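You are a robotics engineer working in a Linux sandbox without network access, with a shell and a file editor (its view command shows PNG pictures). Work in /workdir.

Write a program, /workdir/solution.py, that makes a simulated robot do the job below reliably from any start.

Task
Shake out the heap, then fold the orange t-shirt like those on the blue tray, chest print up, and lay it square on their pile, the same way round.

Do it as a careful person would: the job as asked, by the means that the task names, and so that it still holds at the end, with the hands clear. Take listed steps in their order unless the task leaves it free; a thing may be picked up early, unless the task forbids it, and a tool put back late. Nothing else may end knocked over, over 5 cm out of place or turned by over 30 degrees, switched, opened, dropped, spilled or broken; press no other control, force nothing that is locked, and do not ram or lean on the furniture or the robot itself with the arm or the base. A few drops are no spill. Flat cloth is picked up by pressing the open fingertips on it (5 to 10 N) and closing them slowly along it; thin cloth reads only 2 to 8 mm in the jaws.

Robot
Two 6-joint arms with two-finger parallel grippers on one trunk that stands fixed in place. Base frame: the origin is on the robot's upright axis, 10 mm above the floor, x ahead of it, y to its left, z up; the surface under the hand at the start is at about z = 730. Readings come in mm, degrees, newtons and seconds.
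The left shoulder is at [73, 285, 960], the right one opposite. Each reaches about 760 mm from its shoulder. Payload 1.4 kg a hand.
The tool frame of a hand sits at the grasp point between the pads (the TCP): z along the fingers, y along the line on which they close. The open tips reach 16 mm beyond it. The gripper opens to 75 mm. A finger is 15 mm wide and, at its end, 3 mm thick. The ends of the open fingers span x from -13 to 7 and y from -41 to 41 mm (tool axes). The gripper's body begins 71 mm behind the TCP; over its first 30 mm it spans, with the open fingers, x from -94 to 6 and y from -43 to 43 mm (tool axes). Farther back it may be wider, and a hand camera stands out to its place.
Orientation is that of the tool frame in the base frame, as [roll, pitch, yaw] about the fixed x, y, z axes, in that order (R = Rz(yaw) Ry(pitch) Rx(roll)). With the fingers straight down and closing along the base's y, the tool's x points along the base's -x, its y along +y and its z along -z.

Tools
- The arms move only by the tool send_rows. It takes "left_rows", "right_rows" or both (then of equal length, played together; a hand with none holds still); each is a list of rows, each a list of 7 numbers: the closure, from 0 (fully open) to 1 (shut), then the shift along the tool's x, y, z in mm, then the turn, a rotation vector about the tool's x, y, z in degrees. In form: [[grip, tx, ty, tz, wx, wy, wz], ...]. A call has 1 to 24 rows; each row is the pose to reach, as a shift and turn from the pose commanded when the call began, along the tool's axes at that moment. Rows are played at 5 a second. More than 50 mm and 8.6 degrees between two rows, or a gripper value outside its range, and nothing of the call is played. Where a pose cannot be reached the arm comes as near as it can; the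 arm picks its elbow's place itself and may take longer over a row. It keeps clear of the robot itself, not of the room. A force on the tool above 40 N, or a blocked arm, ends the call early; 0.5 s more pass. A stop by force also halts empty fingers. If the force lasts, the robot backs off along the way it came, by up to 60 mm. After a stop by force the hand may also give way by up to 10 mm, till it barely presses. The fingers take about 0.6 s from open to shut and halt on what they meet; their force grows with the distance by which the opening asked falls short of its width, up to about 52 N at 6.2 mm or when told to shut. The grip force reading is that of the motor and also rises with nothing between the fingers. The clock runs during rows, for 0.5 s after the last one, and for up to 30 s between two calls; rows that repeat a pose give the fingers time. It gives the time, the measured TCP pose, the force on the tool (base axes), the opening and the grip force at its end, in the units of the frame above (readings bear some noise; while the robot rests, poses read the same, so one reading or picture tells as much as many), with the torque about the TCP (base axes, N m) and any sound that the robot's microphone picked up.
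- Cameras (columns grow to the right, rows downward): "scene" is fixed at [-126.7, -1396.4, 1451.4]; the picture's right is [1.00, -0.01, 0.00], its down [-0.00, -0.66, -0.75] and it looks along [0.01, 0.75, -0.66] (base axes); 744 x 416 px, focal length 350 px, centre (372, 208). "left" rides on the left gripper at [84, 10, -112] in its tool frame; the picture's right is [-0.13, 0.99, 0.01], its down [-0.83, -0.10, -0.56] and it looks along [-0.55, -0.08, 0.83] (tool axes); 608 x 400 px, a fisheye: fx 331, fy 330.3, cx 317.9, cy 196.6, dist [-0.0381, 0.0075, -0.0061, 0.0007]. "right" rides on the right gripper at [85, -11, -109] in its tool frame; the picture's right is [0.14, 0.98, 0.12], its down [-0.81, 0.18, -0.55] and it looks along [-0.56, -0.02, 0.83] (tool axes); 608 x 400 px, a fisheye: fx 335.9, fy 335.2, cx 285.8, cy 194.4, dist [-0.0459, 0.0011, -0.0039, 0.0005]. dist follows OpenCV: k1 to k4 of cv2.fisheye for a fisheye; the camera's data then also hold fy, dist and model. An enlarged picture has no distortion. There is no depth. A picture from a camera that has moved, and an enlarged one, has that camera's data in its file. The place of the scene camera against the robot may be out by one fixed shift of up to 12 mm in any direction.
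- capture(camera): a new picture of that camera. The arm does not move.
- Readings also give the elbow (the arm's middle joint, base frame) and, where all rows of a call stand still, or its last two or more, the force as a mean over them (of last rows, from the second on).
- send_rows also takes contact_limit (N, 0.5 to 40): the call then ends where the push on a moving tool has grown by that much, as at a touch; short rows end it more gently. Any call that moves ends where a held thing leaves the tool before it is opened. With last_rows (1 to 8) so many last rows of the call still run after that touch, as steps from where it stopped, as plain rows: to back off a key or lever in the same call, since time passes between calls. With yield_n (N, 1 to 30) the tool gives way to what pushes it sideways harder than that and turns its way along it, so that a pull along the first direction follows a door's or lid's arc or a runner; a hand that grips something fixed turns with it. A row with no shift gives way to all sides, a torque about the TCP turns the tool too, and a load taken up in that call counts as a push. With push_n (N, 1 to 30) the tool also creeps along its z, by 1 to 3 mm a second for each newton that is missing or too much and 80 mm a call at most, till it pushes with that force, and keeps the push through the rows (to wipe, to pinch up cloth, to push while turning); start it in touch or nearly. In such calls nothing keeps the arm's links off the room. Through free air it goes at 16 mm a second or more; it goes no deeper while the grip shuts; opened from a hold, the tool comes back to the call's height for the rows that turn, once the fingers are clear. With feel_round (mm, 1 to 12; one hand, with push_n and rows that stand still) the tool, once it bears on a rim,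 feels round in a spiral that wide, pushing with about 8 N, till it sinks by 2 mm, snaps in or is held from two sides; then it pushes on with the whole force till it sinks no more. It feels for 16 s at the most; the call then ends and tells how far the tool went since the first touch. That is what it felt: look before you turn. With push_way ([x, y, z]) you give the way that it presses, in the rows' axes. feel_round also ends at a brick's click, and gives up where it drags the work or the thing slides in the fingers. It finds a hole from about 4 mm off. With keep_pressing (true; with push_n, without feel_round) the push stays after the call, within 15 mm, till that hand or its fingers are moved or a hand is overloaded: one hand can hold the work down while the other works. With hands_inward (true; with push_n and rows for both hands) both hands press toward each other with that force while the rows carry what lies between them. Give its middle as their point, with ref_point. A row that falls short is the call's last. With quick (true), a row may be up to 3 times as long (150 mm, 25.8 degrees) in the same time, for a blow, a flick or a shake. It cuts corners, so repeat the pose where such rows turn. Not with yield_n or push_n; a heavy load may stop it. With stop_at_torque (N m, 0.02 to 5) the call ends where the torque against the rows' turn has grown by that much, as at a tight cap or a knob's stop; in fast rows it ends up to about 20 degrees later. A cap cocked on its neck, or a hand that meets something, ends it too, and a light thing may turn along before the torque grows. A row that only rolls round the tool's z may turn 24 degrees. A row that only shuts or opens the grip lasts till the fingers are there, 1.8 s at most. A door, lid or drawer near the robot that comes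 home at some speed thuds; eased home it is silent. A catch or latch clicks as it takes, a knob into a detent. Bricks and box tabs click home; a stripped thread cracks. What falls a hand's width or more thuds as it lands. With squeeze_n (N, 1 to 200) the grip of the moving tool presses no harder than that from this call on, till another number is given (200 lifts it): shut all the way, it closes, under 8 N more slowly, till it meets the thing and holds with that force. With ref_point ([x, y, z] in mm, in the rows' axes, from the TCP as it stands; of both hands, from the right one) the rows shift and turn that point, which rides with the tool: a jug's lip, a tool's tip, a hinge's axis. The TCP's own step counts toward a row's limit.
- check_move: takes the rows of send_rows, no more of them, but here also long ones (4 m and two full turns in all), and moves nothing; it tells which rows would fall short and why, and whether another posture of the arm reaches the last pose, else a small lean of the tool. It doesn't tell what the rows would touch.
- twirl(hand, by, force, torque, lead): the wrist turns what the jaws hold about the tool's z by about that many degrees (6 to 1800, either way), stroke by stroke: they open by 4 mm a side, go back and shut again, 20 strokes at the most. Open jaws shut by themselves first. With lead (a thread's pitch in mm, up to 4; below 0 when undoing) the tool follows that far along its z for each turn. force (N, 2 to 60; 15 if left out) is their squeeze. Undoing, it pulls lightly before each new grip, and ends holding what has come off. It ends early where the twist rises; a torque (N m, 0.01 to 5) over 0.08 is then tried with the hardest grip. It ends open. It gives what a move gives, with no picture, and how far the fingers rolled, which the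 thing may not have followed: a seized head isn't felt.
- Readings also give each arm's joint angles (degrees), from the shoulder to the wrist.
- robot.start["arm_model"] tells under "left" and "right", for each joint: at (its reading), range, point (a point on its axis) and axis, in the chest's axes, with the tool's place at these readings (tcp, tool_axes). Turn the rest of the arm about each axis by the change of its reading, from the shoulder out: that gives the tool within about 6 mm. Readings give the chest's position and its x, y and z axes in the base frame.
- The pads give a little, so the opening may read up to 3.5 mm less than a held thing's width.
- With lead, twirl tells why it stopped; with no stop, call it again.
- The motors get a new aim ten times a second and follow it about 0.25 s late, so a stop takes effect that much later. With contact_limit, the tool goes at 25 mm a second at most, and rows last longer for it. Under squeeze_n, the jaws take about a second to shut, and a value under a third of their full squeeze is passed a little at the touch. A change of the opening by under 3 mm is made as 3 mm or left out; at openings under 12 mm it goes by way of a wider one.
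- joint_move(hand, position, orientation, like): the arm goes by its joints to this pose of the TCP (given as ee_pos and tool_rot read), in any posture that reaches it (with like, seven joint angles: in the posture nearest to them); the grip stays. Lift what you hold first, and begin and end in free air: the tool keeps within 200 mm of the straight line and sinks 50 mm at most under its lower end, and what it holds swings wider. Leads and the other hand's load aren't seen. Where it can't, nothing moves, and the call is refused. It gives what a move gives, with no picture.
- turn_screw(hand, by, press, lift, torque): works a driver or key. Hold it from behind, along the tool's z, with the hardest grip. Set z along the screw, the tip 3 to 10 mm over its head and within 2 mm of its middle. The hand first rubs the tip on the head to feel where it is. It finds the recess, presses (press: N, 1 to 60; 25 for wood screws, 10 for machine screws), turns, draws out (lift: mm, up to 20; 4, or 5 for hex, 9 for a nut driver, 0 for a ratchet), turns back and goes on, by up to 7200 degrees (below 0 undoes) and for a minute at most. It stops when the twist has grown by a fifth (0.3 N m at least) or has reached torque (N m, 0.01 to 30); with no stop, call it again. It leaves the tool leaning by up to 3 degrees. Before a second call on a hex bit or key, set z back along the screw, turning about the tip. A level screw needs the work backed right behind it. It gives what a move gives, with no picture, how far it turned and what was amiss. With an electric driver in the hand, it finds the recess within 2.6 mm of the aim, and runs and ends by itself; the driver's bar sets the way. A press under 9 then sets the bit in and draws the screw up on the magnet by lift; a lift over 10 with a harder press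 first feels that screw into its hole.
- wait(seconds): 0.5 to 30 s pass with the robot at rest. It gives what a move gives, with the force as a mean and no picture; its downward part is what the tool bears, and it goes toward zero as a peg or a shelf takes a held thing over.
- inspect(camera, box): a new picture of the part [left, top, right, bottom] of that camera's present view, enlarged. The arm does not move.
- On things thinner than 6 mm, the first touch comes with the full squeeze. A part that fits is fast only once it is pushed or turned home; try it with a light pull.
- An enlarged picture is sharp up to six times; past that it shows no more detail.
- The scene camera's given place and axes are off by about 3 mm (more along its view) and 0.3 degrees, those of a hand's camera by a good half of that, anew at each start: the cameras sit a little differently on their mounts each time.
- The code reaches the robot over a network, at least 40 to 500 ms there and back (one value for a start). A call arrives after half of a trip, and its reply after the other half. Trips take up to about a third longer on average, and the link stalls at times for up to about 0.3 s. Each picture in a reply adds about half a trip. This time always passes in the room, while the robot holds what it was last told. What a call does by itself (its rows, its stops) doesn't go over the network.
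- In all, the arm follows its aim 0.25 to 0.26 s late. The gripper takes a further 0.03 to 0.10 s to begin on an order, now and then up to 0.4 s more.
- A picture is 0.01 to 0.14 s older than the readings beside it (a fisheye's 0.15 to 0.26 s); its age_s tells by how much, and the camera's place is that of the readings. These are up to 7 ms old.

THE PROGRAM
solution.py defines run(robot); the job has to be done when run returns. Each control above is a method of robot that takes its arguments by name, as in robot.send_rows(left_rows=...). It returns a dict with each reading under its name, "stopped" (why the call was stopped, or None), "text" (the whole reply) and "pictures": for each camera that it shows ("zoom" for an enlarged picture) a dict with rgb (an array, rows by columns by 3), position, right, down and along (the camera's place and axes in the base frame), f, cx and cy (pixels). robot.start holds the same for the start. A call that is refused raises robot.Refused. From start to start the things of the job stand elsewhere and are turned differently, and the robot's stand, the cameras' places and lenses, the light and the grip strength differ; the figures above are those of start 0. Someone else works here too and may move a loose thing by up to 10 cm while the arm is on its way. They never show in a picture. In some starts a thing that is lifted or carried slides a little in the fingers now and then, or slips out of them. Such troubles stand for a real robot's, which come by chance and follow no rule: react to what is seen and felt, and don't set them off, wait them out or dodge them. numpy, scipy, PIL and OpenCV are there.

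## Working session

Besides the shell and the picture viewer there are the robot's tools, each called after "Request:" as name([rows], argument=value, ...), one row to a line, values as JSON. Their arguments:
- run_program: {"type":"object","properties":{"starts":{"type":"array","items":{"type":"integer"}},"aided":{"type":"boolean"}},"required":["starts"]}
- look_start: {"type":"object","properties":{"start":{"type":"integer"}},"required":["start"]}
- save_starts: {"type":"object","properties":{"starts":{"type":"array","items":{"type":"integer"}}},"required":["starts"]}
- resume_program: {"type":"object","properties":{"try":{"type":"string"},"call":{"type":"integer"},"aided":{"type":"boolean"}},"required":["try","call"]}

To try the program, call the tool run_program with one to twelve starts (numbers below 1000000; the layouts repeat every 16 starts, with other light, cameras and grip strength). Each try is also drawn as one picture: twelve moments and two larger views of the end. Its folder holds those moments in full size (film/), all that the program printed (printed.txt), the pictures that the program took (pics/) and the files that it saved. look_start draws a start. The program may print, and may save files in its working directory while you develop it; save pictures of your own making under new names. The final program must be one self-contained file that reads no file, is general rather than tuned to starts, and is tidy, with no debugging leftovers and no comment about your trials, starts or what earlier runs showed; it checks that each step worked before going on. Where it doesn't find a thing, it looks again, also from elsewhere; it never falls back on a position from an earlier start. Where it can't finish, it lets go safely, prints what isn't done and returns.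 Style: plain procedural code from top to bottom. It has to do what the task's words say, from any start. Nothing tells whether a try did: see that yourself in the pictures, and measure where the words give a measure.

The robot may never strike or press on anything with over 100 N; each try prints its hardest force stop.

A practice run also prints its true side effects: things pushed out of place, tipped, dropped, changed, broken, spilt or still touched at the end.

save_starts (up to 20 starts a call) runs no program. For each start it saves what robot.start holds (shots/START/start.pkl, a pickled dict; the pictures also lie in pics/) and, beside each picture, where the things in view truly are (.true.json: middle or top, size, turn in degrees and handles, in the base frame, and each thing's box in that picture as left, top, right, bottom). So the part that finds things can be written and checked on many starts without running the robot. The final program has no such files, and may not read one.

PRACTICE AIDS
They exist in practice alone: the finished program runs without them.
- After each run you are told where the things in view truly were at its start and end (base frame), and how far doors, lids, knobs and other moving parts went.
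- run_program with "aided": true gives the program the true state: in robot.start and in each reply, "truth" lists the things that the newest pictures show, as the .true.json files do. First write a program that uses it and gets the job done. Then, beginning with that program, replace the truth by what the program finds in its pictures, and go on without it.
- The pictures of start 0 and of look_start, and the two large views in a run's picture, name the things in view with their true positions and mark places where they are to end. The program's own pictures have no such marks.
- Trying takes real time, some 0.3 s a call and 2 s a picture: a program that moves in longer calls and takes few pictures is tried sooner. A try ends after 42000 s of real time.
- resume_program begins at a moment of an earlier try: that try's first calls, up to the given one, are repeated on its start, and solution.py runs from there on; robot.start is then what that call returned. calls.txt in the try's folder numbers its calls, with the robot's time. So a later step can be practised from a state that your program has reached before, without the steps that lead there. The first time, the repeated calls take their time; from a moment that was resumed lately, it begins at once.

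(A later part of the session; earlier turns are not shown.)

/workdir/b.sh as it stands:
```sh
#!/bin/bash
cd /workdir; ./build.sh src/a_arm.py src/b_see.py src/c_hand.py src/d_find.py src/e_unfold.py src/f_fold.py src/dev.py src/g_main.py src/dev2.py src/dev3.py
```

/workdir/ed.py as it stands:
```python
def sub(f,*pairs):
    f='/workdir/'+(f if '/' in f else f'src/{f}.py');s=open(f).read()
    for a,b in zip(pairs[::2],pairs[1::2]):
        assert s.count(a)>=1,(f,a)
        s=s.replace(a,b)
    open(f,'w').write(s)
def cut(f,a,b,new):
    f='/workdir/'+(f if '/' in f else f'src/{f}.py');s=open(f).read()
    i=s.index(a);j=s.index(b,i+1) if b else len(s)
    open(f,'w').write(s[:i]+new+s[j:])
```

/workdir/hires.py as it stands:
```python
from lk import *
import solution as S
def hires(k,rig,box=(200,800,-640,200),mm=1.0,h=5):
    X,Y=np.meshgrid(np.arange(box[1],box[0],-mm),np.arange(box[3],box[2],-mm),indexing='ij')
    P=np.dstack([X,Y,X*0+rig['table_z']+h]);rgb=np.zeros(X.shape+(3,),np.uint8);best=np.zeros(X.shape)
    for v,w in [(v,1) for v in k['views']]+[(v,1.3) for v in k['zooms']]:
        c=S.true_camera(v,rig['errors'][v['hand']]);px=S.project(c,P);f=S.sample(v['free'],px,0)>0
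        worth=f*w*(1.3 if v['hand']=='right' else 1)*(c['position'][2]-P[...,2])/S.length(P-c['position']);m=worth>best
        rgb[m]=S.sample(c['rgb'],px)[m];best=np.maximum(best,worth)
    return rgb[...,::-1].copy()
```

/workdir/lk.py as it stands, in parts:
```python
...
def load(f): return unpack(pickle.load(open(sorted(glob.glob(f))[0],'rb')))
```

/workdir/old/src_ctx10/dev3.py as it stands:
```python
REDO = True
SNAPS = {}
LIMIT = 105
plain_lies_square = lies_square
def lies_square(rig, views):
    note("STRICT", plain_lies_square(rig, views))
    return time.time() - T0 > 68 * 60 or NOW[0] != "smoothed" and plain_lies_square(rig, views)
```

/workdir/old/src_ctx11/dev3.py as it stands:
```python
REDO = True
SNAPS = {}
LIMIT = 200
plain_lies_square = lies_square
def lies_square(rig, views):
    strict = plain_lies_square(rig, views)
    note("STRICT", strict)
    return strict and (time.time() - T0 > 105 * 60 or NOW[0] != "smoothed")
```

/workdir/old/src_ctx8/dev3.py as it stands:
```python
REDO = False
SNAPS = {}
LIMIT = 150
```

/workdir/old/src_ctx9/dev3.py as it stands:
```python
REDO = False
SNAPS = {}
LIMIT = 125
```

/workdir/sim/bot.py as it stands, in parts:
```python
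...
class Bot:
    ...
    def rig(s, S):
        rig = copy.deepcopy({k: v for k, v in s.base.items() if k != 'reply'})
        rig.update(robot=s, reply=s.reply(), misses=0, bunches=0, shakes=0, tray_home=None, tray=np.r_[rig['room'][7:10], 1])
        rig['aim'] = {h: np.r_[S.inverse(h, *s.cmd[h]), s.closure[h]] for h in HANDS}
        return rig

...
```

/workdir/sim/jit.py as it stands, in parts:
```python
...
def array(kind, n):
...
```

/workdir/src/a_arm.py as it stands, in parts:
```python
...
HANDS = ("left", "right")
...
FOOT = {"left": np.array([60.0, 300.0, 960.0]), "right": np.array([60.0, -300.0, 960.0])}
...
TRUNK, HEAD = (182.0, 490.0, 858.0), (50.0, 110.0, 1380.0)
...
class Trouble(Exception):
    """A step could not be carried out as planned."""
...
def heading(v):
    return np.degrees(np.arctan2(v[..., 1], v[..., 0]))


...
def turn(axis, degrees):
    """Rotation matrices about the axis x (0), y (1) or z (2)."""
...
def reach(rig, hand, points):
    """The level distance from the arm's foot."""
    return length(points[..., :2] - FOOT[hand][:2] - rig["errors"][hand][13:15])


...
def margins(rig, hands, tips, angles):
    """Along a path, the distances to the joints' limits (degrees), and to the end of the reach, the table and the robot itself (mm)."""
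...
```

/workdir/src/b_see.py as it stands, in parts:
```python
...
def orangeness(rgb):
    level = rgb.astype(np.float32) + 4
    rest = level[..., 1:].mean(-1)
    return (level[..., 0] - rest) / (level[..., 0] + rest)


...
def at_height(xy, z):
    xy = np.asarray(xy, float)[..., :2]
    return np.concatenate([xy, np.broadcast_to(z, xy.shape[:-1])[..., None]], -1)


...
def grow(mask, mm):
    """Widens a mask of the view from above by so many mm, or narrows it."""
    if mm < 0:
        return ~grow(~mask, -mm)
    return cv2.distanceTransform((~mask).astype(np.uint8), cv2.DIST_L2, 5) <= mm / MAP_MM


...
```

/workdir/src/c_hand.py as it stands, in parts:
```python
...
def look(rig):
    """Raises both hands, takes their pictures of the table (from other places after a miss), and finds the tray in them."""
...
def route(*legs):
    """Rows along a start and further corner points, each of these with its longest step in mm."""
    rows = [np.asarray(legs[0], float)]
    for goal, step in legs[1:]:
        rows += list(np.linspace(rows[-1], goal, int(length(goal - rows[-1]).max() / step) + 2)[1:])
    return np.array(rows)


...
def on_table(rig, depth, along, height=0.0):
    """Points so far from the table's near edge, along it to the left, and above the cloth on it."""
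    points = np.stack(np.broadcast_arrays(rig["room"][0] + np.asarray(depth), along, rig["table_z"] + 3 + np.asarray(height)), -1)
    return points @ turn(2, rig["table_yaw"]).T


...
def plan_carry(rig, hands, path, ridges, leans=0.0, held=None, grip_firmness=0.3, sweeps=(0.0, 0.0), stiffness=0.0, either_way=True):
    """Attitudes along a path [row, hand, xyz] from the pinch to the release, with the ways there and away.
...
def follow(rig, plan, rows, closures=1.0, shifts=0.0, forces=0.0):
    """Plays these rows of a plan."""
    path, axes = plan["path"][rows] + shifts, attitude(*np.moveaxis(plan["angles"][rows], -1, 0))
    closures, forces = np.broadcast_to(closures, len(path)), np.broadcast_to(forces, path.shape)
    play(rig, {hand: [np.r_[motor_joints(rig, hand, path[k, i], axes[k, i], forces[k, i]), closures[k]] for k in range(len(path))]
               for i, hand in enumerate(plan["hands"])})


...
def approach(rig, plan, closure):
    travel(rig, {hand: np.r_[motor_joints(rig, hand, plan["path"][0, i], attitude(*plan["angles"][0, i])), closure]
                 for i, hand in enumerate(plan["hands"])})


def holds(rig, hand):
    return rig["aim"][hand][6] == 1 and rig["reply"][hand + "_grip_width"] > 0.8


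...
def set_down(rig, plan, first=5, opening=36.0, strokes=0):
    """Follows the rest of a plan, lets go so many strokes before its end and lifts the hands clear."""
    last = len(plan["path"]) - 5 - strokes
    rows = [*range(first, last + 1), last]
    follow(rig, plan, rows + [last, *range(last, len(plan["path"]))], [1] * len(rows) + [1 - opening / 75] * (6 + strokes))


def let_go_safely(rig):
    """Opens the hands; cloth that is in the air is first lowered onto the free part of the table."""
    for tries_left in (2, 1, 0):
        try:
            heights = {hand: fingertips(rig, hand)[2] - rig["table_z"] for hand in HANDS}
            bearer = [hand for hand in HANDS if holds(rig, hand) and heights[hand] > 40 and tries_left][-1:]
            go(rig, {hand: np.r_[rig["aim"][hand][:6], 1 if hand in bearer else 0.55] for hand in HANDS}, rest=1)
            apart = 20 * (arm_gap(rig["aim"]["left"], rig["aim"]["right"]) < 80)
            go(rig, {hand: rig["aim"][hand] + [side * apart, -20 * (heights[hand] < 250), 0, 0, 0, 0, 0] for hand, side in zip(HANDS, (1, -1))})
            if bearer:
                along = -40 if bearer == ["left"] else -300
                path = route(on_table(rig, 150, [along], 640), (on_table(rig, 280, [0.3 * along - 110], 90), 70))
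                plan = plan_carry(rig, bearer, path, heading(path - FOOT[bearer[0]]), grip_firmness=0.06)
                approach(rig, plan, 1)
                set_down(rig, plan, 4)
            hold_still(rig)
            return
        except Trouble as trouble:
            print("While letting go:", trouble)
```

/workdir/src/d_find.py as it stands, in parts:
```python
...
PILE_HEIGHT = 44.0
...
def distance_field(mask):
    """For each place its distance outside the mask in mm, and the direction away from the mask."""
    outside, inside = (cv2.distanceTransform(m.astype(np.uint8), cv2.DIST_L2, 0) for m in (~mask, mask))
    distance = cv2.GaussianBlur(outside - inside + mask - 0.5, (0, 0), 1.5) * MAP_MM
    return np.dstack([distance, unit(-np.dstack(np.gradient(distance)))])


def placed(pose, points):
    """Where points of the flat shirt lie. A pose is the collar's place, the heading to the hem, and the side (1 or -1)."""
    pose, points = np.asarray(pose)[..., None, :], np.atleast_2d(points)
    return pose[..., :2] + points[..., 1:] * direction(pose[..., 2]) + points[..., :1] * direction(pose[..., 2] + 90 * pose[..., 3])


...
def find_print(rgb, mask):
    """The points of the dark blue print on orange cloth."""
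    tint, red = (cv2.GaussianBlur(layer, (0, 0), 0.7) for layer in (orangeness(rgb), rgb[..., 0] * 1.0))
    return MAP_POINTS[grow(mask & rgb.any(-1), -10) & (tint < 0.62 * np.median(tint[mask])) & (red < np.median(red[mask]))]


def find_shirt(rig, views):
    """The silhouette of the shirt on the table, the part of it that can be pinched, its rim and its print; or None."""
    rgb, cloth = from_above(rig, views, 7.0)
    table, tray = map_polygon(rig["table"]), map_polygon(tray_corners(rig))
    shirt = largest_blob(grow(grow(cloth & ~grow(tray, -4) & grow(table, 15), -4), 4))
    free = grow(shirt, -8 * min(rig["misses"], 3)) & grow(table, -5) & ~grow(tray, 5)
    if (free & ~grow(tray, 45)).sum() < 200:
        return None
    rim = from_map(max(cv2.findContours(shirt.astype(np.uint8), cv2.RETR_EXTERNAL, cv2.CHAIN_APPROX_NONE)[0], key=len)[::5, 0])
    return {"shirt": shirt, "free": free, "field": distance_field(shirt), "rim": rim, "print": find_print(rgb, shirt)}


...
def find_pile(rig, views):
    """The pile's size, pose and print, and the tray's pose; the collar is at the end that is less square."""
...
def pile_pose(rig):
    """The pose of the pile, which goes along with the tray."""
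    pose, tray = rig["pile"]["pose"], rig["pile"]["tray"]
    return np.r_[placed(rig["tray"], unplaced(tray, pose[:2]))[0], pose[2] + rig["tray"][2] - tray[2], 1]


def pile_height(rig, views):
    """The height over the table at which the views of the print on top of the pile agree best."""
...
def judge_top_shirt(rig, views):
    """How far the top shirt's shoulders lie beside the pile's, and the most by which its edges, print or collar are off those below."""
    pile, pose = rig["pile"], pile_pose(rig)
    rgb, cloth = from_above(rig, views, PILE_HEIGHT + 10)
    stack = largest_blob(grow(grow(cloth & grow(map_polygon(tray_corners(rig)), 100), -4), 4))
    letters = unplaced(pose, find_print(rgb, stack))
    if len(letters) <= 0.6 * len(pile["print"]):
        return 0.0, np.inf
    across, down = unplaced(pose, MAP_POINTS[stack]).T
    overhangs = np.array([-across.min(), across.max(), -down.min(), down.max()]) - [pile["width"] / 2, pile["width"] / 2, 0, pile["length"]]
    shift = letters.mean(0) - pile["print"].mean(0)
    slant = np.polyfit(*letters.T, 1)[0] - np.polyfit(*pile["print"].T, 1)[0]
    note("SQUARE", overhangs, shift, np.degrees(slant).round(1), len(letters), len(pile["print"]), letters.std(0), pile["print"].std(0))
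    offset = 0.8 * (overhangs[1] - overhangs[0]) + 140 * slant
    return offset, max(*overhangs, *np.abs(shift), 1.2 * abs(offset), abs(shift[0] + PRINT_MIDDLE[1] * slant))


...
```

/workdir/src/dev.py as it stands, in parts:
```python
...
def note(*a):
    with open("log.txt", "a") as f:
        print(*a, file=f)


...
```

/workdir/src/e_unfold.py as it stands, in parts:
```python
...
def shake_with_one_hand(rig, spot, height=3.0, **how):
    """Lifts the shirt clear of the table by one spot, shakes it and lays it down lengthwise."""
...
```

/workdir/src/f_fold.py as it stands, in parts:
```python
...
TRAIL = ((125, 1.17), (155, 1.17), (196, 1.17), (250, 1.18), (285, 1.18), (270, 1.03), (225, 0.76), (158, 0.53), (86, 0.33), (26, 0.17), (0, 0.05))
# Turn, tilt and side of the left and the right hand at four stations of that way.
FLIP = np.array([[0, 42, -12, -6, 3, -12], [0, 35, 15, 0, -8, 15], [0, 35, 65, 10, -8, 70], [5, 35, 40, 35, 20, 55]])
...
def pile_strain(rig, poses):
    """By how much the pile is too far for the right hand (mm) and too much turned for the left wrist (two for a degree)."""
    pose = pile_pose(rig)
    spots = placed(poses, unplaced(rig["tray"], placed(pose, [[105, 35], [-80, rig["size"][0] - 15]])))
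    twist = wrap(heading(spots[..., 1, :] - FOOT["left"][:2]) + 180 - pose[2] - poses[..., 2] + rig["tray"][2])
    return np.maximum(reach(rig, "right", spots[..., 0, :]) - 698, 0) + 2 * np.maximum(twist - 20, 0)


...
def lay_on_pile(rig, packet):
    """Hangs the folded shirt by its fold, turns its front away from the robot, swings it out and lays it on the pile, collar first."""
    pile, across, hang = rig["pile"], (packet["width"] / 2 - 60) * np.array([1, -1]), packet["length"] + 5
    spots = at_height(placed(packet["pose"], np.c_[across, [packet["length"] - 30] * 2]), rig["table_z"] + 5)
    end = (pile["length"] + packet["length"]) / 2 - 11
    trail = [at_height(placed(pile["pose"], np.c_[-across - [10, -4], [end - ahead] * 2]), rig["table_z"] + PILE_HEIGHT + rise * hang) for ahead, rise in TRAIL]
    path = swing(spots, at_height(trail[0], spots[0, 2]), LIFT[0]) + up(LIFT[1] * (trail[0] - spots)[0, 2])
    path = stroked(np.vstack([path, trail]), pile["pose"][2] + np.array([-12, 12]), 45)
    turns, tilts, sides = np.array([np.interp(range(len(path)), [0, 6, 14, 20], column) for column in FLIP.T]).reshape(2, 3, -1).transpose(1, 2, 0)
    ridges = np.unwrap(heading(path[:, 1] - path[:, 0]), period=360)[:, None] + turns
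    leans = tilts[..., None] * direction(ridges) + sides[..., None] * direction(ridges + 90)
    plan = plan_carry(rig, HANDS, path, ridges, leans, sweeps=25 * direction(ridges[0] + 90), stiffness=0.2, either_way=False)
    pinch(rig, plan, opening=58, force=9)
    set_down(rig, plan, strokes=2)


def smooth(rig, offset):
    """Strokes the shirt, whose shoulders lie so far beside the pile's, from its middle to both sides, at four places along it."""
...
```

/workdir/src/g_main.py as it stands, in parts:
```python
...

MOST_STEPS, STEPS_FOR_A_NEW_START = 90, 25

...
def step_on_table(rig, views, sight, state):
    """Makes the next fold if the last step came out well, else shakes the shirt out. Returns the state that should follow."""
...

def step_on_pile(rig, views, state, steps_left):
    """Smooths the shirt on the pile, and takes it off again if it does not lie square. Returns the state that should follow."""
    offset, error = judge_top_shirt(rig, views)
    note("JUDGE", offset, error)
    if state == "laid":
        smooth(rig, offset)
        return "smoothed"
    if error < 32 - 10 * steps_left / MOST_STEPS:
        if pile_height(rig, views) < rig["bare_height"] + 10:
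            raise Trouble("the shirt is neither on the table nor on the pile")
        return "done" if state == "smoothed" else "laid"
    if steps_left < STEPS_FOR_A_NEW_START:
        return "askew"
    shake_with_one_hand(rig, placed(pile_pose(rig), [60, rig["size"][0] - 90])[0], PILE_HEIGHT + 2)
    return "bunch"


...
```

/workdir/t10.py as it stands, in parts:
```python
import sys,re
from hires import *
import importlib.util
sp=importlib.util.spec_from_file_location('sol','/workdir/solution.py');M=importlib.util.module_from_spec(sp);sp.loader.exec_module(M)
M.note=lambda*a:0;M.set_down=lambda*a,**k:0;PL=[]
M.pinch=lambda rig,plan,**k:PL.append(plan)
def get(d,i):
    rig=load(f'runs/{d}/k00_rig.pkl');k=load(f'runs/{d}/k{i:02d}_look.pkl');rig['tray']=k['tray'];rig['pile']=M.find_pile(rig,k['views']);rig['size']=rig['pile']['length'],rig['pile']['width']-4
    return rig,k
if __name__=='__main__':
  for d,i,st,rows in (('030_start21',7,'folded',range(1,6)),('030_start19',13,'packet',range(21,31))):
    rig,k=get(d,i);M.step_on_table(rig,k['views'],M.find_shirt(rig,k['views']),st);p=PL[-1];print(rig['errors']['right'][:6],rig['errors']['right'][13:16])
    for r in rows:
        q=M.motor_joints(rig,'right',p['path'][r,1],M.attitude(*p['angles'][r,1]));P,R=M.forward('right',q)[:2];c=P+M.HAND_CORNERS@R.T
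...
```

```bash
cd /workdir && export OMP_NUM_THREADS=1 && cp -r src old/src_ctx12 && python3 - <<'E'
from ed import *
sub('c_hand','''rig["reply"][hand + "_grip_width"] > 0.8
''','''rig["reply"][hand + "_grip_width"] > 0.8 and rig["reply"][hand + "_grasp_force"] > 5
''',
'''def let_go_safely(rig):''','''def unload(rig, hand):
    """Lowers a hand onto the free part of the table and opens it wide."""
    along = -40 if hand == "left" else -300
    path = route(on_table(rig, 150, [along], 640), (on_table(rig, 280, [0.3 * along - 110], 110), 70))
    plan = plan_carry(rig, [hand], path, heading(path - FOOT[hand]), grip_firmness=0.06)
    approach(rig, plan, 1)
    set_down(rig, plan, 4, 75)


def let_go_safely(rig):''',
'''            if bearer:
                along = -40 if bearer == ["left"] else -300
                path = route(on_table(rig, 150, [along], 640), (on_table(rig, 280, [0.3 * along - 110], 90), 70))
                plan = plan_carry(rig, bearer, path, heading(path - FOOT[bearer[0]]), grip_firmness=0.06)
                approach(rig, plan, 1)
                set_down(rig, plan, 4)
''','''            if bearer:
                unload(rig, *bearer)
''')
sub('d_find','''its rim and its print; or None."""''','''its rim and its print; or None.
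    It is "adrift" where the views disagree, as they do when it hangs on a hand."""''',
'''    return {"shirt": shirt, "free": free, "field": distance_field(shirt), "rim": rim, "print": find_print(rgb, shirt)}''',
'''    adrift = (orangeness(rgb) > 0.2)[table & ~grow(tray, 40)].sum() > 1.4 * shirt.sum()
    return {"shirt": shirt, "free": free, "field": distance_field(shirt), "rim": rim, "print": find_print(rgb, shirt), "adrift": adrift}''',
'*np.abs(shift), 1.2','*np.abs(shift * [0.7, 1]), 1.2')
sub('f_fold','''    trail = [at_height(placed(pile["pose"], np.c_''','''    aim = np.r_[placed(pile["pose"], LEAD[:2])[0], pile["pose"][2] + LEAD[2], 1]
    trail = [at_height(placed(aim, np.c_''',
'''pile["pose"][2] + np.array([-12, 12]), 45)''','''aim[2] + np.array([-12, 12]), np.clip(trail[-1][:, 0].min() - TRUNK[0] - 53, 10, 45))''',
'''# Turn, tilt and side of the left''','''# The collar end lags in the swing, so the hands aim this far to the right of it and down from it, and with this turn.
LEAD = (14.0, 4.0, -2.5)
# Turn, tilt and side of the left''',
'''too far for the right hand (mm) and too much turned''','''too far for the right hand or too near the trunk (mm), and too much turned''',
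'''    return np.maximum(reach(rig, "right", spots[..., 0, :]) - 698, 0) + 2 * np.maximum(twist - 20, 0)''',
'''    return np.maximum([reach(rig, "right", spots[..., 0, :]) - 698, TRUNK[0] + 80 - spots[..., 1, 0], 2 * (twist - 20)], 0).sum(0)''')
cut('g_main','def step_on_pile','def job','''def shed_shirt(rig):
    """The shirt lies nowhere, so it may hang on a hand: unloads both over the table."""
    for hand in HANDS[::-1]:
        unload(rig, hand)
    raise Trouble("the loose shirt is neither on the table nor on the pile")


def step_on_pile(rig, views, state, steps_left):
    """Smooths the shirt on the pile, and takes it off again if it does not lie square. Returns the state that should follow."""
    offset, error = judge_top_shirt(rig, views)
    note("JUDGE", offset, error)
    square = error < 32 - 8 * steps_left / MOST_STEPS
    if square and pile_height(rig, views) < rig["bare_height"] + 10:
        shed_shirt(rig)
    if state != "smoothed" and error < 50:
        smooth(rig, offset)
        return "smoothed"
    if square or steps_left < STEPS_FOR_A_NEW_START:
        return "done" if square else "askew"
    shake_with_one_hand(rig, placed(pile_pose(rig), [60, rig["size"][0] - 90])[0], PILE_HEIGHT + 2)
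    return "bunch"


def next_step(rig, state, steps_left):
    """Looks at how things lie and makes one step. Returns the state that should follow."""
    views = look(rig)
    if "pile" not in rig:
        rig["pile"] = find_pile(rig, views)
        rig["size"] = rig["pile"]["length"], rig["pile"]["width"]
        note("PILE", rig["pile"]["pose"], rig["size"])
    sight = find_shirt(rig, views)
    if sight is None and rig["bare_height"] is not None:
        return step_on_pile(rig, views, state, steps_left)
    if sight is None or (sight["adrift"] and rig["misses"] < 2):
        shed_shirt(rig)
    return step_on_table(rig, views, sight, state)


''')
sub('g_main','= 90, 25','= 110, 30')
E
./b.sh; cat sim/dry.py; for d in runs/033_*; do grep -h "^PILE" $d/log.txt | cut -c1-40; done; grep -h HEIGHT runs/033_start41/log.txt | awk '{print $NF}' | tr '\n' ' '
```

```text
"""the built solution.py on the local bot, from a flat shirt; catches slips of the dev wrappers"""
from bot import *
os.makedirs('/tmp/dry'+sys.argv[2]+'',exist_ok=True);os.chdir('/tmp/dry'+sys.argv[2]+'');os.system('rm -f /tmp/dry'+sys.argv[2]+'/*')
S=types.ModuleType('S');exec(compile(open('/workdir/solution.py').read(),'solution.py','exec'),S.__dict__)
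b=Bot(int(sys.argv[1]));r0=b.rig(S);c=S.on_table(r0,330,(r0['room'][2]+S.left_end(r0))/2);b.flat(c[0],c[1],r0['table_yaw']-90,1)
S.survey=lambda rig:rig.update({k:r0[k] for k in ('errors','room','table','tray','table_z','table_yaw','aim')})
S.HALF_OUTLINE[-2:,1]=645;S.HEM_CORNER[:,1]-=35;S.SAMPLES,S.NORMALS,S.EDGES=S.outline_samples(S.HALF_OUTLINE);S.HEM_GRIP[1]=S.FAR_GRIPS[1,1]=625
S.pile_strain=lambda *a:0;S.MOST_STEPS=int(sys.argv[3]);S.FAR_TOLERANCE=99;S.is_neat=lambda *a:True
getattr(S,'plain_job',S.job).__defaults__=(sys.argv[2],);S.run(b)
PILE [682.6 344.1 173.3   1. ] (np.float
PILE [659.  413.8 175.5   1. ] (np.float
PILE [617.6 341.5 169.2   1. ] (np.float
PILE [680.  379.4 189.1   1. ] (np.float
PILE [612.1 387.7 187.6   1. ] (np.float
PILE [689.4 399.8 180.5   1. ] (np.float
PILE [654.9 295.8 164.8   1. ] (np.float
PILE [693.3 378.2 186.3   1. ] (np.float
PILE [688.  322.4 166.    1. ] (np.float
PILE [683.9 343.4 172.9   1. ] (np.float
PILE [668.8 393.2 196.1   1. ] (np.float
PILE [640.5 414.2 192.1   1. ] (np.float
False 37.0 39.0 37.0 39.0 39.0 35.0 37.0 37.0 35.0 35.0 37.0 35.0 33.0 33.0 37.0 35.0 35.0 29.0 17.0 69.0 27.0 31.0 33.0 37.0 35.0 35.0 33.0 37.0 37.0 33.0 35.0 33.0 35.0 33.0 39.0 63.0 63.0 61.0 65.0 67.0 
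```

```bash
cd /workdir && export OMP_NUM_THREADS=1 && python3 - <<'E'
import glob,re
for d in sorted(glob.glob('runs/033_*')):
    o=''
    for s in open(d+'/log.txt').read().split('STATE ')[1:]:
        m=re.search(r'HEIGHT (\S+)',s)
        if m and s.split()[0] in('packet','laid','smoothed'):o+=s[0]+m[1][:-2]+' '
    print(d[-2:],o)
E
sed -n '/^def shed_shirt/,/^def job/p' src/g_main.py
```

```text
30 p33 p29 l51 s63 
32 p41 p21 l67 s59 
34 
36 p35 p37 l75 s67 p33 p35 l63 s59 p33 p35 l73 s65 p33 p35 l67 s63 
40 p37 p31 l71 s65 p21 p31 p69 l67 s61 
41 p35 p35 p29 l17 s69 p33 p39 l63 s63 
42 p43 p25 l55 s61 p37 p21 l49 s49 p37 p21 l47 s41 
43 p33 p23 l63 s51 
44 p35 p37 l71 s67 p33 p35 l55 s53 
46 p35 p39 l63 s69 p37 l65 s67 
49 p41 p25 l55 s59 
51 p35 p41 l71 s69 p37 p35 p37 p71 p33 p37 l71 s67 
def shed_shirt(rig):
    """The shirt lies nowhere, so it may hang on a hand: unloads both over the table."""
    for hand in HANDS[::-1]:
        unload(rig, hand)
    raise Trouble("the loose shirt is neither on the table nor on the pile")


def step_on_pile(rig, views, state, steps_left):
    """Smooths the shirt on the pile, and takes it off again if it does not lie square. Returns the state that should follow."""
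    offset, error = judge_top_shirt(rig, views)
    note("JUDGE", offset, error)
    square = error < 32 - 8 * steps_left / MOST_STEPS
    if square and pile_height(rig, views) < rig["bare_height"] + 10:
        shed_shirt(rig)
    if state != "smoothed" and error < 50:
        smooth(rig, offset)
        return "smoothed"
    if square or steps_left < STEPS_FOR_A_NEW_START:
        return "done" if square else "askew"
    shake_with_one_hand(rig, placed(pile_pose(rig), [60, rig["size"][0] - 90])[0], PILE_HEIGHT + 2)
    return "bunch"


def next_step(rig, state, steps_left):
    """Looks at how things lie and makes one step. Returns the state that should follow."""
    views = look(rig)
    if "pile" not in rig:
        rig["pile"] = find_pile(rig, views)
        rig["size"] = rig["pile"]["length"], rig["pile"]["width"]
        note("PILE", rig["pile"]["pose"], rig["size"])
    sight = find_shirt(rig, views)
    if sight is None and rig["bare_height"] is not None:
        return step_on_pile(rig, views, state, steps_left)
    if sight is None or (sight["adrift"] and rig["misses"] < 2):
        shed_shirt(rig)
    return step_on_table(rig, views, sight, state)


def job(rig, state="heap"):
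```

```bash
cd /workdir && export OMP_NUM_THREADS=1 && python3 - <<'E'
from ed import *
sub('g_main','''    square = error < 32 - 8 * steps_left / MOST_STEPS
    if square and pile_height(rig, views) < rig["bare_height"] + 10:
        shed_shirt(rig)
    if state != "smoothed" and error < 50:
        smooth(rig, offset)
        return "smoothed"
''','''    if state != "smoothed" and error < 50:
        smooth(rig, offset)
        return "smoothed"
    square = error < 32 - 8 * steps_left / MOST_STEPS
    if square and pile_height(rig, views) < rig["bare_height"] + 10:
        shed_shirt(rig)
''')
E
./b.sh; cat > t25.py <<'E'
from t10 import *
import glob
M.approach=lambda rig,plan,c:PL.append(plan);M.follow=lambda*a,**k:0
for d in sorted(glob.glob('runs/033_*')):
    n=0
    for s in open(d+'/log.txt').read().split('STATE ')[1:]:
        if s.startswith('packet') and (n<2 or d[-2:] in('51','40')):
            n+=1;i=int(re.search(r'LOOK (\d+)',s)[1]);old=re.search(r'PLAN (\w+) (\d+) (\S+) (\d+) (\d+)',s)
            rig,k=get(d[5:],i);rig['size']=rig['pile']['length'],rig['pile']['width'];rig['way']=90.;rig['repeats']=int(old[1]=='lay_on_pile')
            st=M.pile_strain(rig,rig['tray']);r=M.step_on_table(rig,k['views'],M.find_shirt(rig,k['views']),'packet');p=PL[-1]
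            m=M.margins(rig,p['hands'],p['path'],p['angles']);o=[]
            if n==1:
                for h in M.HANDS:M.unload(rig,h);q=PL[-1];o.append(M.margins(rig,q['hands'],q['path'],q['angles']).min().round())
            print(d[-2:],i,'strain %d'%st,old.groups(),r,len(m),m.min().round(),*np.unravel_index(m.argmin(),m.shape),p['path'][-5].round().ravel(),*o)
E
timeout 560 python3 t25.py
```

```text
30 11 strain 114 ('push_tray', '28', '7.0', '4', '0') packet 28 7.0 4 0 [542. 412. 750.] 8.0 8.0
30 12 strain 0 ('lay_on_pile', '31', '2.0', '4', '108') laid 31 2.0 4 108 [316. 383. 813. 279. 202. 813.]
32 17 strain 174 ('push_tray', '37', '8.0', '4', '0') packet 37 8.0 4 0 [508. 421. 728.] 8.0 8.0
32 18 strain 1 ('lay_on_pile', '31', '1.0', '4', '108') laid 31 1.0 4 108 [281. 387. 792. 251. 208. 792.]
36 13 strain 126 ('push_tray', '28', '9.0', '4', '0') packet 28 9.0 4 0 [666. 378. 733.] 8.0 8.0
36 14 strain 4 ('lay_on_pile', '31', '-0.0', '4', '108') laid 31 -0.0 4 108 [320. 375. 796. 272. 197. 796.]
40 18 strain 91 ('push_tray', '24', '10.0', '4', '0') packet 24 10.0 4 0 [542. 434. 730.] 8.0 8.0
40 19 strain 14 ('lay_on_pile', '31', '2.0', '4', '108') laid 31 2.0 4 108 [265. 395. 793. 235. 220. 793.]
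40 65 strain 91 ('push_tray', '24', '9.0', '4', '0') packet 24 9.0 4 0 [487. 446. 730.]
40 66 strain 2 ('lay_on_pile', '31', '1.0', '4', '108') laid 31 1.0 3 108 [251. 385. 793. 235. 206. 793.]Traceback (most recent call last):
  File "/workdir/t25.py", line 9, in <module>
    rig,k=get(d[5:],i);rig['size']=rig['pile']['length'],rig['pile']['width'];rig['way']=90.;rig['repeats']=int(old[1]=='lay_on_pile')
                                                                                                                ~~~^^^
TypeError: 'NoneType' object is not subscriptable
```

```bash
cd /workdir && export OMP_NUM_THREADS=1 && rm -f ctl/stop && cat src/dev3.py && (cd sim && timeout 560 python3 dry.py 1 spread 9 2>&1 | tail -5; grep -E "STATE|TROUBLE|JUDGE|END" /tmp/dryspread/log.txt | cut -c1-80)
```

```text
REDO = True
SNAPS = {}
LIMIT = 235
Not done: the shirt is not folded and laid on the pile.
STATE spread None calls 2
STATE folded None calls 21
STATE spread None calls 40
STATE folded None calls 59
STATE spread None calls 78
STATE folded None calls 97
STATE reversed None calls 114
STATE bunch None calls 131
STATE spread None calls 149
END bunch
```

```bash
cd /workdir && export OMP_NUM_THREADS=1 && cat > t26.py <<'E'
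from t10 import *
M.approach=lambda rig,plan,c:PL.append(plan);M.follow=lambda*a,**k:0
step=getattr(M,'plain_next_step',M.next_step)
for d,i0,i,st,bare in (('30',12,13,'laid',29),('30',12,14,'smoothed',29),('34',1,2,'bunch',None),('34',1,3,'bunch',None),('34',1,3,'smoothed',39),('51',31,32,'packet',37),('51',17,18,'laid',41),('42',82,84,'smoothed',21)):
    rig,k=get('033_start'+d,i0);k=load(f'runs/033_start{d}/k{i:02d}_look.pkl');rig['tray']=k['tray'];rig['bare_height']=bare
    M.look=lambda rig:k['views'];n=len(PL)
    try:r=step(rig,st,95)
    except M.Trouble as t:r=t
    print(d,i,st,'->',r,len(PL)-n)
E
python3 t26.py
```

```text
30 13 laid -> smoothed 1
30 14 smoothed -> done 0
34 2 bunch -> the loose shirt is neither on the table nor on the pile 2
34 3 bunch -> the loose shirt is neither on the table nor on the pile 2
34 3 smoothed -> the loose shirt is neither on the table nor on the pile 2
51 32 packet -> smoothed 1
51 18 laid -> bunch 1
42 84 smoothed -> bunch 1
```

Request:
run_program(starts=[50,52,53,54,55,56,58,60,61,62,63,67], aided=true)

```text
start 50: the program ran to its end; ended at 2980 s after 1450 calls; force stops 0; side effects: none; picture: runs/034_start50/film.png
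truly, at the start (base frame, mm): orange t-shirt middle [443.0, -206.0, 769.0], its own corners (two of the hem, then the upper outer ends) [[455.0, -157.0, 747.0], [428.0, -265.0, 750.0], [264.0, -199.0, 738.0], [533.0, -177.0, 738.0]], the middle of its top edge [370.0, -287.0, 739.0], 17% lying open; folded orange t-shirt middle [454.0, 377.0, 769.0]; folded orange t-shirt middle [447.0, 373.0, 750.0]; shirt tray middle [453.0, 373.0, 743.0], turned -101.0 degrees
truly, at the end (base frame, mm): orange t-shirt middle [445.0, -224.0, 755.0], its own corners (two of the hem, then the upper outer ends) [[615.0, 72.0, 739.0], [561.0, -149.0, 743.0], [303.0, -461.0, 763.0], [435.0, -279.0, 738.0]], the middle of its top edge [439.0, -418.0, 760.0], 35% lying open; folded orange t-shirt middle [458.0, 364.0, 765.0]; folded orange t-shirt middle [452.0, 359.0, 749.0]; shirt tray middle [459.0, 360.0, 743.0], turned -100.0 degrees
Trying again: the fingers caught nothing
Not done: the shirt is on the pile, but not smooth and square on it.

start 52: the program ran to its end; ended at 1720 s after 991 calls; force stops 0; side effects: none; picture: runs/034_start52/film.png
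truly, at the start (base frame, mm): orange t-shirt middle [502.0, -322.0, 776.0], its own corners (two of the hem, then the upper outer ends) [[457.0, -378.0, 735.0], [474.0, -330.0, 735.0], [590.0, -371.0, 740.0], [442.0, -410.0, 735.0]], the middle of its top edge [418.0, -236.0, 737.0], 13% lying open
truly, at the end (base frame, mm): orange t-shirt middle [493.0, 351.0, 780.0], its own corners (two of the hem, then the upper outer ends) [[598.0, 469.0, 774.0], [627.0, 309.0, 773.0], [568.0, 403.0, 795.0], [582.0, 344.0, 779.0]], the middle of its top edge [672.0, 417.0, 776.0], 28% lying open; folded orange t-shirt middle [518.0, 346.0, 761.0]; folded orange t-shirt middle [514.0, 340.0, 745.0]
The shirt is folded and lies on the pile.

start 53: the program ran to its end; ended at 818 s after 508 calls; force stops 0; side effects: none; picture: runs/034_start53/film.png
truly, at the start (base frame, mm): orange t-shirt middle [385.0, -303.0, 770.0], its own corners (two of the hem, then the upper outer ends) [[320.0, -363.0, 732.0], [351.0, -338.0, 732.0], [438.0, -392.0, 732.0], [382.0, -371.0, 732.0]], the middle of its top edge [446.0, -244.0, 773.0], 12% lying open; folded orange t-shirt middle [512.0, 331.0, 763.0]; folded orange t-shirt middle [507.0, 324.0, 744.0]; shirt tray middle [513.0, 327.0, 737.0], turned -80.0 degrees
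truly, at the end (base frame, mm): orange t-shirt middle [473.0, 336.0, 779.0], its own corners (two of the hem, then the upper outer ends) [[630.0, 451.0, 776.0], [618.0, 295.0, 777.0], [538.0, 395.0, 783.0], [538.0, 360.0, 777.0]], the middle of its top edge [641.0, 380.0, 779.0], 27% lying open; folded orange t-shirt middle [500.0, 340.0, 759.0]; shirt tray middle [501.0, 336.0, 737.0], turned -80.0 degrees
The shirt is folded and lies on the pile.

start 54: the program ran to its end; ended at 2617 s after 1581 calls; force stops 0; side effects: none; picture: runs/034_start54/film.png
truly, at the start (base frame, mm): orange t-shirt middle [499.0, -289.0, 779.0], its own corners (two of the hem, then the upper outer ends) [[580.0, -201.0, 743.0], [562.0, -234.0, 743.0], [434.0, -186.0, 771.0], [498.0, -181.0, 742.0]], the middle of its top edge [444.0, -344.0, 789.0], 15% lying open
truly, at the end (base frame, mm): orange t-shirt middle [486.0, 427.0, 787.0], its own corners (two of the hem, then the upper outer ends) [[664.0, 536.0, 778.0], [606.0, 326.0, 783.0], [567.0, 389.0, 794.0], [563.0, 393.0, 788.0]], the middle of its top edge [657.0, 390.0, 786.0], 28% lying open; folded orange t-shirt middle [516.0, 419.0, 769.0]
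Trying again: the fingers caught nothing
Not done: the shirt is on the pile, but not smooth and square on it.

start 55: the program ran to its end; ended at 614 s after 405 calls; force stops 0; side effects: none; picture: runs/034_start55/film.png
truly, at the start (base frame, mm): orange t-shirt middle [402.0, -309.0, 769.0], its own corners (two of the hem, then the upper outer ends) [[428.0, -239.0, 742.0], [443.0, -349.0, 734.0], [345.0, -357.0, 733.0], [502.0, -269.0, 733.0]], the middle of its top edge [368.0, -430.0, 737.0], 14% lying open; folded orange t-shirt middle [563.0, 301.0, 765.0]; folded orange t-shirt middle [556.0, 296.0, 746.0]
truly, at the end (base frame, mm): orange t-shirt middle [533.0, 316.0, 780.0], its own corners (two of the hem, then the upper outer ends) [[707.0, 418.0, 778.0], [660.0, 233.0, 775.0], [612.0, 307.0, 789.0], [617.0, 301.0, 780.0]], the middle of its top edge [701.0, 290.0, 777.0], 29% lying open
The shirt is folded and lies on the pile.

start 56: the program ran to its end; ended at 552 s after 318 calls; force stops 0; side effects: none; picture: runs/034_start56/film.png
truly, at the start (base frame, mm): orange t-shirt middle [465.0, -265.0, 773.0], its own corners (two of the hem, then the upper outer ends) [[511.0, -357.0, 734.0], [525.0, -306.0, 744.0], [573.0, -355.0, 739.0], [400.0, -364.0, 733.0]], the middle of its top edge [483.0, -170.0, 736.0], 13% lying open; folded orange t-shirt middle [447.0, 368.0, 764.0]; folded orange t-shirt middle [442.0, 362.0, 745.0]; shirt tray middle [447.0, 364.0, 738.0], turned -85.0 degrees
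truly, at the end (base frame, mm): orange t-shirt middle [405.0, 352.0, 780.0], its own corners (two of the hem, then the upper outer ends) [[561.0, 466.0, 775.0], [561.0, 292.0, 779.0], [452.0, 414.0, 779.0], [472.0, 311.0, 778.0]], the middle of its top edge [576.0, 357.0, 776.0], 28% lying open; folded orange t-shirt middle [431.0, 363.0, 761.0]; shirt tray middle [432.0, 358.0, 738.0], turned -88.0 degrees
The shirt is folded and lies on the pile.

start 58: the program ran to its end; ended at 2631 s after 1495 calls; force stops 0; side effects: none; picture: runs/034_start58/film.png
truly, at the start (base frame, mm): orange t-shirt middle [410.0, -319.0, 791.0], its own corners (two of the hem, then the upper outer ends) [[483.0, -234.0, 751.0], [462.0, -268.0, 751.0], [361.0, -225.0, 761.0], [386.0, -263.0, 761.0]], the middle of its top edge [366.0, -309.0, 792.0], 13% lying open; folded orange t-shirt middle [495.0, 345.0, 781.0]; folded orange t-shirt middle [488.0, 341.0, 762.0]; shirt tray middle [494.0, 341.0, 755.0], turned -106.0 degrees
truly, at the end (base frame, mm): orange t-shirt middle [416.0, -217.0, 763.0], its own corners (two of the hem, then the upper outer ends) [[361.0, -376.0, 768.0], [459.0, -389.0, 765.0], [344.0, -246.0, 758.0], [459.0, -274.0, 769.0]], the middle of its top edge [391.0, -383.0, 751.0], 25% lying open; folded orange t-shirt middle [503.0, 355.0, 777.0]; folded orange t-shirt middle [497.0, 351.0, 761.0]
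Trying again: a move ended early (it fell short)
Not done: the shirt is on the pile, but not smooth and square on it.

start 60: the program ran to its end; ended at 2320 s after 1330 calls; force stops 0; side effects: none; picture: runs/034_start60/film.png
truly, at the start (base frame, mm): orange t-shirt middle [416.0, -268.0, 781.0], its own corners (two of the hem, then the upper outer ends) [[477.0, -374.0, 754.0], [411.0, -278.0, 746.0], [537.0, -254.0, 787.0], [375.0, -372.0, 746.0]], the middle of its top edge [450.0, -163.0, 748.0], 14% lying open; folded orange t-shirt middle [532.0, 364.0, 777.0]; folded orange t-shirt middle [525.0, 360.0, 758.0]; shirt tray middle [531.0, 360.0, 751.0], turned -105.0 degrees
truly, at the end (base frame, mm): orange t-shirt middle [505.0, 370.0, 791.0], its own corners (two of the hem, then the upper outer ends) [[661.0, 435.0, 782.0], [603.0, 253.0, 784.0], [588.0, 325.0, 788.0], [537.0, 340.0, 787.0]], the middle of its top edge [694.0, 335.0, 789.0], 29% lying open; folded orange t-shirt middle [535.0, 364.0, 772.0]; folded orange t-shirt middle [529.0, 360.0, 756.0]
The shirt is folded and lies on the pile.

start 61: the program ran to its end; ended at 2602 s after 1620 calls; force stops 0; side effects: none; picture: runs/034_start61/film.png
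truly, at the start (base frame, mm): orange t-shirt middle [451.0, -261.0, 767.0], its own corners (two of the hem, then the upper outer ends) [[380.0, -128.0, 736.0], [387.0, -215.0, 744.0], [348.0, -203.0, 741.0], [522.0, -209.0, 735.0]], the middle of its top edge [425.0, -394.0, 738.0], 15% lying open; folded orange t-shirt middle [499.0, 394.0, 766.0]; folded orange t-shirt middle [495.0, 388.0, 747.0]; shirt tray middle [500.0, 390.0, 739.0], turned -82.0 degrees
truly, at the end (base frame, mm): orange t-shirt middle [539.0, -77.0, 757.0], its own corners (two of the hem, then the upper outer ends) [[589.0, -153.0, 754.0], [460.0, -291.0, 754.0], [445.0, -220.0, 771.0], [595.0, -48.0, 800.0]], the middle of its top edge [581.0, 50.0, 762.0], 24% lying open; folded orange t-shirt middle [486.0, 406.0, 761.0]; folded orange t-shirt middle [483.0, 399.0, 745.0]
Not done: the shirt is on the pile, but not smooth and square on it.

start 62: the program ran to its end; ended at 2387 s after 1421 calls; force stops 0; side effects: none; picture: runs/034_start62/film.png
truly, at the start (base frame, mm): orange t-shirt middle [406.0, -335.0, 788.0], its own corners (two of the hem, then the upper outer ends) [[432.0, -442.0, 759.0], [404.0, -335.0, 751.0], [466.0, -229.0, 751.0], [357.0, -420.0, 751.0]], the middle of its top edge [443.0, -218.0, 771.0], 13% lying open
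truly, at the end (base frame, mm): orange t-shirt middle [482.0, 366.0, 798.0], its own corners (two of the hem, then the upper outer ends) [[624.0, 469.0, 804.0], [604.0, 262.0, 792.0], [555.0, 353.0, 807.0], [555.0, 346.0, 796.0]], the middle of its top edge [662.0, 343.0, 794.0], 30% lying open; folded orange t-shirt middle [516.0, 361.0, 777.0]; folded orange t-shirt middle [510.0, 356.0, 761.0]; shirt tray middle [517.0, 358.0, 756.0], turned -96.0 degrees
Trying again: a move ended early (it fell short)
Not done: the shirt is on the pile, but not smooth and square on it.

start 63: the program ran to its end; ended at 833 s after 461 calls; force stops 0; side effects: none; picture: runs/034_start63/film.png
truly, at the start (base frame, mm): orange t-shirt middle [431.0, -268.0, 784.0], its own corners (two of the hem, then the upper outer ends) [[488.0, -355.0, 754.0], [405.0, -245.0, 786.0], [549.0, -369.0, 754.0], [372.0, -372.0, 747.0]], the middle of its top edge [463.0, -182.0, 749.0], 13% lying open; folded orange t-shirt middle [475.0, 361.0, 778.0]; folded orange t-shirt middle [467.0, 357.0, 759.0]; shirt tray middle [473.0, 357.0, 752.0], turned -108.0 degrees
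truly, at the end (base frame, mm): orange t-shirt middle [463.0, 377.0, 794.0], its own corners (two of the hem, then the upper outer ends) [[619.0, 429.0, 781.0], [572.0, 244.0, 788.0], [530.0, 349.0, 798.0], [519.0, 329.0, 792.0]], the middle of its top edge [634.0, 325.0, 789.0], 29% lying open; folded orange t-shirt middle [479.0, 366.0, 774.0]; folded orange t-shirt middle [472.0, 362.0, 758.0]; shirt tray middle [479.0, 362.0, 752.0], turned -109.0 degrees
The shirt is folded and lies on the pile.

start 67: the program ran to its end; ended at 1488 s after 825 calls; force stops 1, the hardest at 40 N; side effects: none; picture: runs/034_start67/film.png
truly, at the start (base frame, mm): orange t-shirt middle [482.0, -255.0, 774.0], its own corners (two of the hem, then the upper outer ends) [[535.0, -164.0, 733.0], [521.0, -200.0, 733.0], [372.0, -214.0, 733.0], [468.0, -172.0, 732.0]], the middle of its top edge [465.0, -318.0, 756.0], 13% lying open; folded orange t-shirt middle [478.0, 383.0, 763.0]; folded orange t-shirt middle [474.0, 376.0, 744.0]; shirt tray middle [479.0, 379.0, 737.0], turned -79.0 degrees
truly, at the end (base frame, mm): orange t-shirt middle [425.0, 392.0, 777.0], its own corners (two of the hem, then the upper outer ends) [[551.0, 495.0, 771.0], [543.0, 316.0, 766.0], [514.0, 391.0, 783.0], [515.0, 430.0, 778.0]], the middle of its top edge [607.0, 421.0, 775.0], 28% lying open; folded orange t-shirt middle [461.0, 390.0, 759.0]; folded orange t-shirt middle [457.0, 383.0, 743.0]
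Trying again: a move ended early (stopped in row 7 (left hand): the force on the tool passed its limit at 40 N (the readings are from after the stop); the commanded pose is now the measured one)
The shirt is folded and lies on the pile.
```

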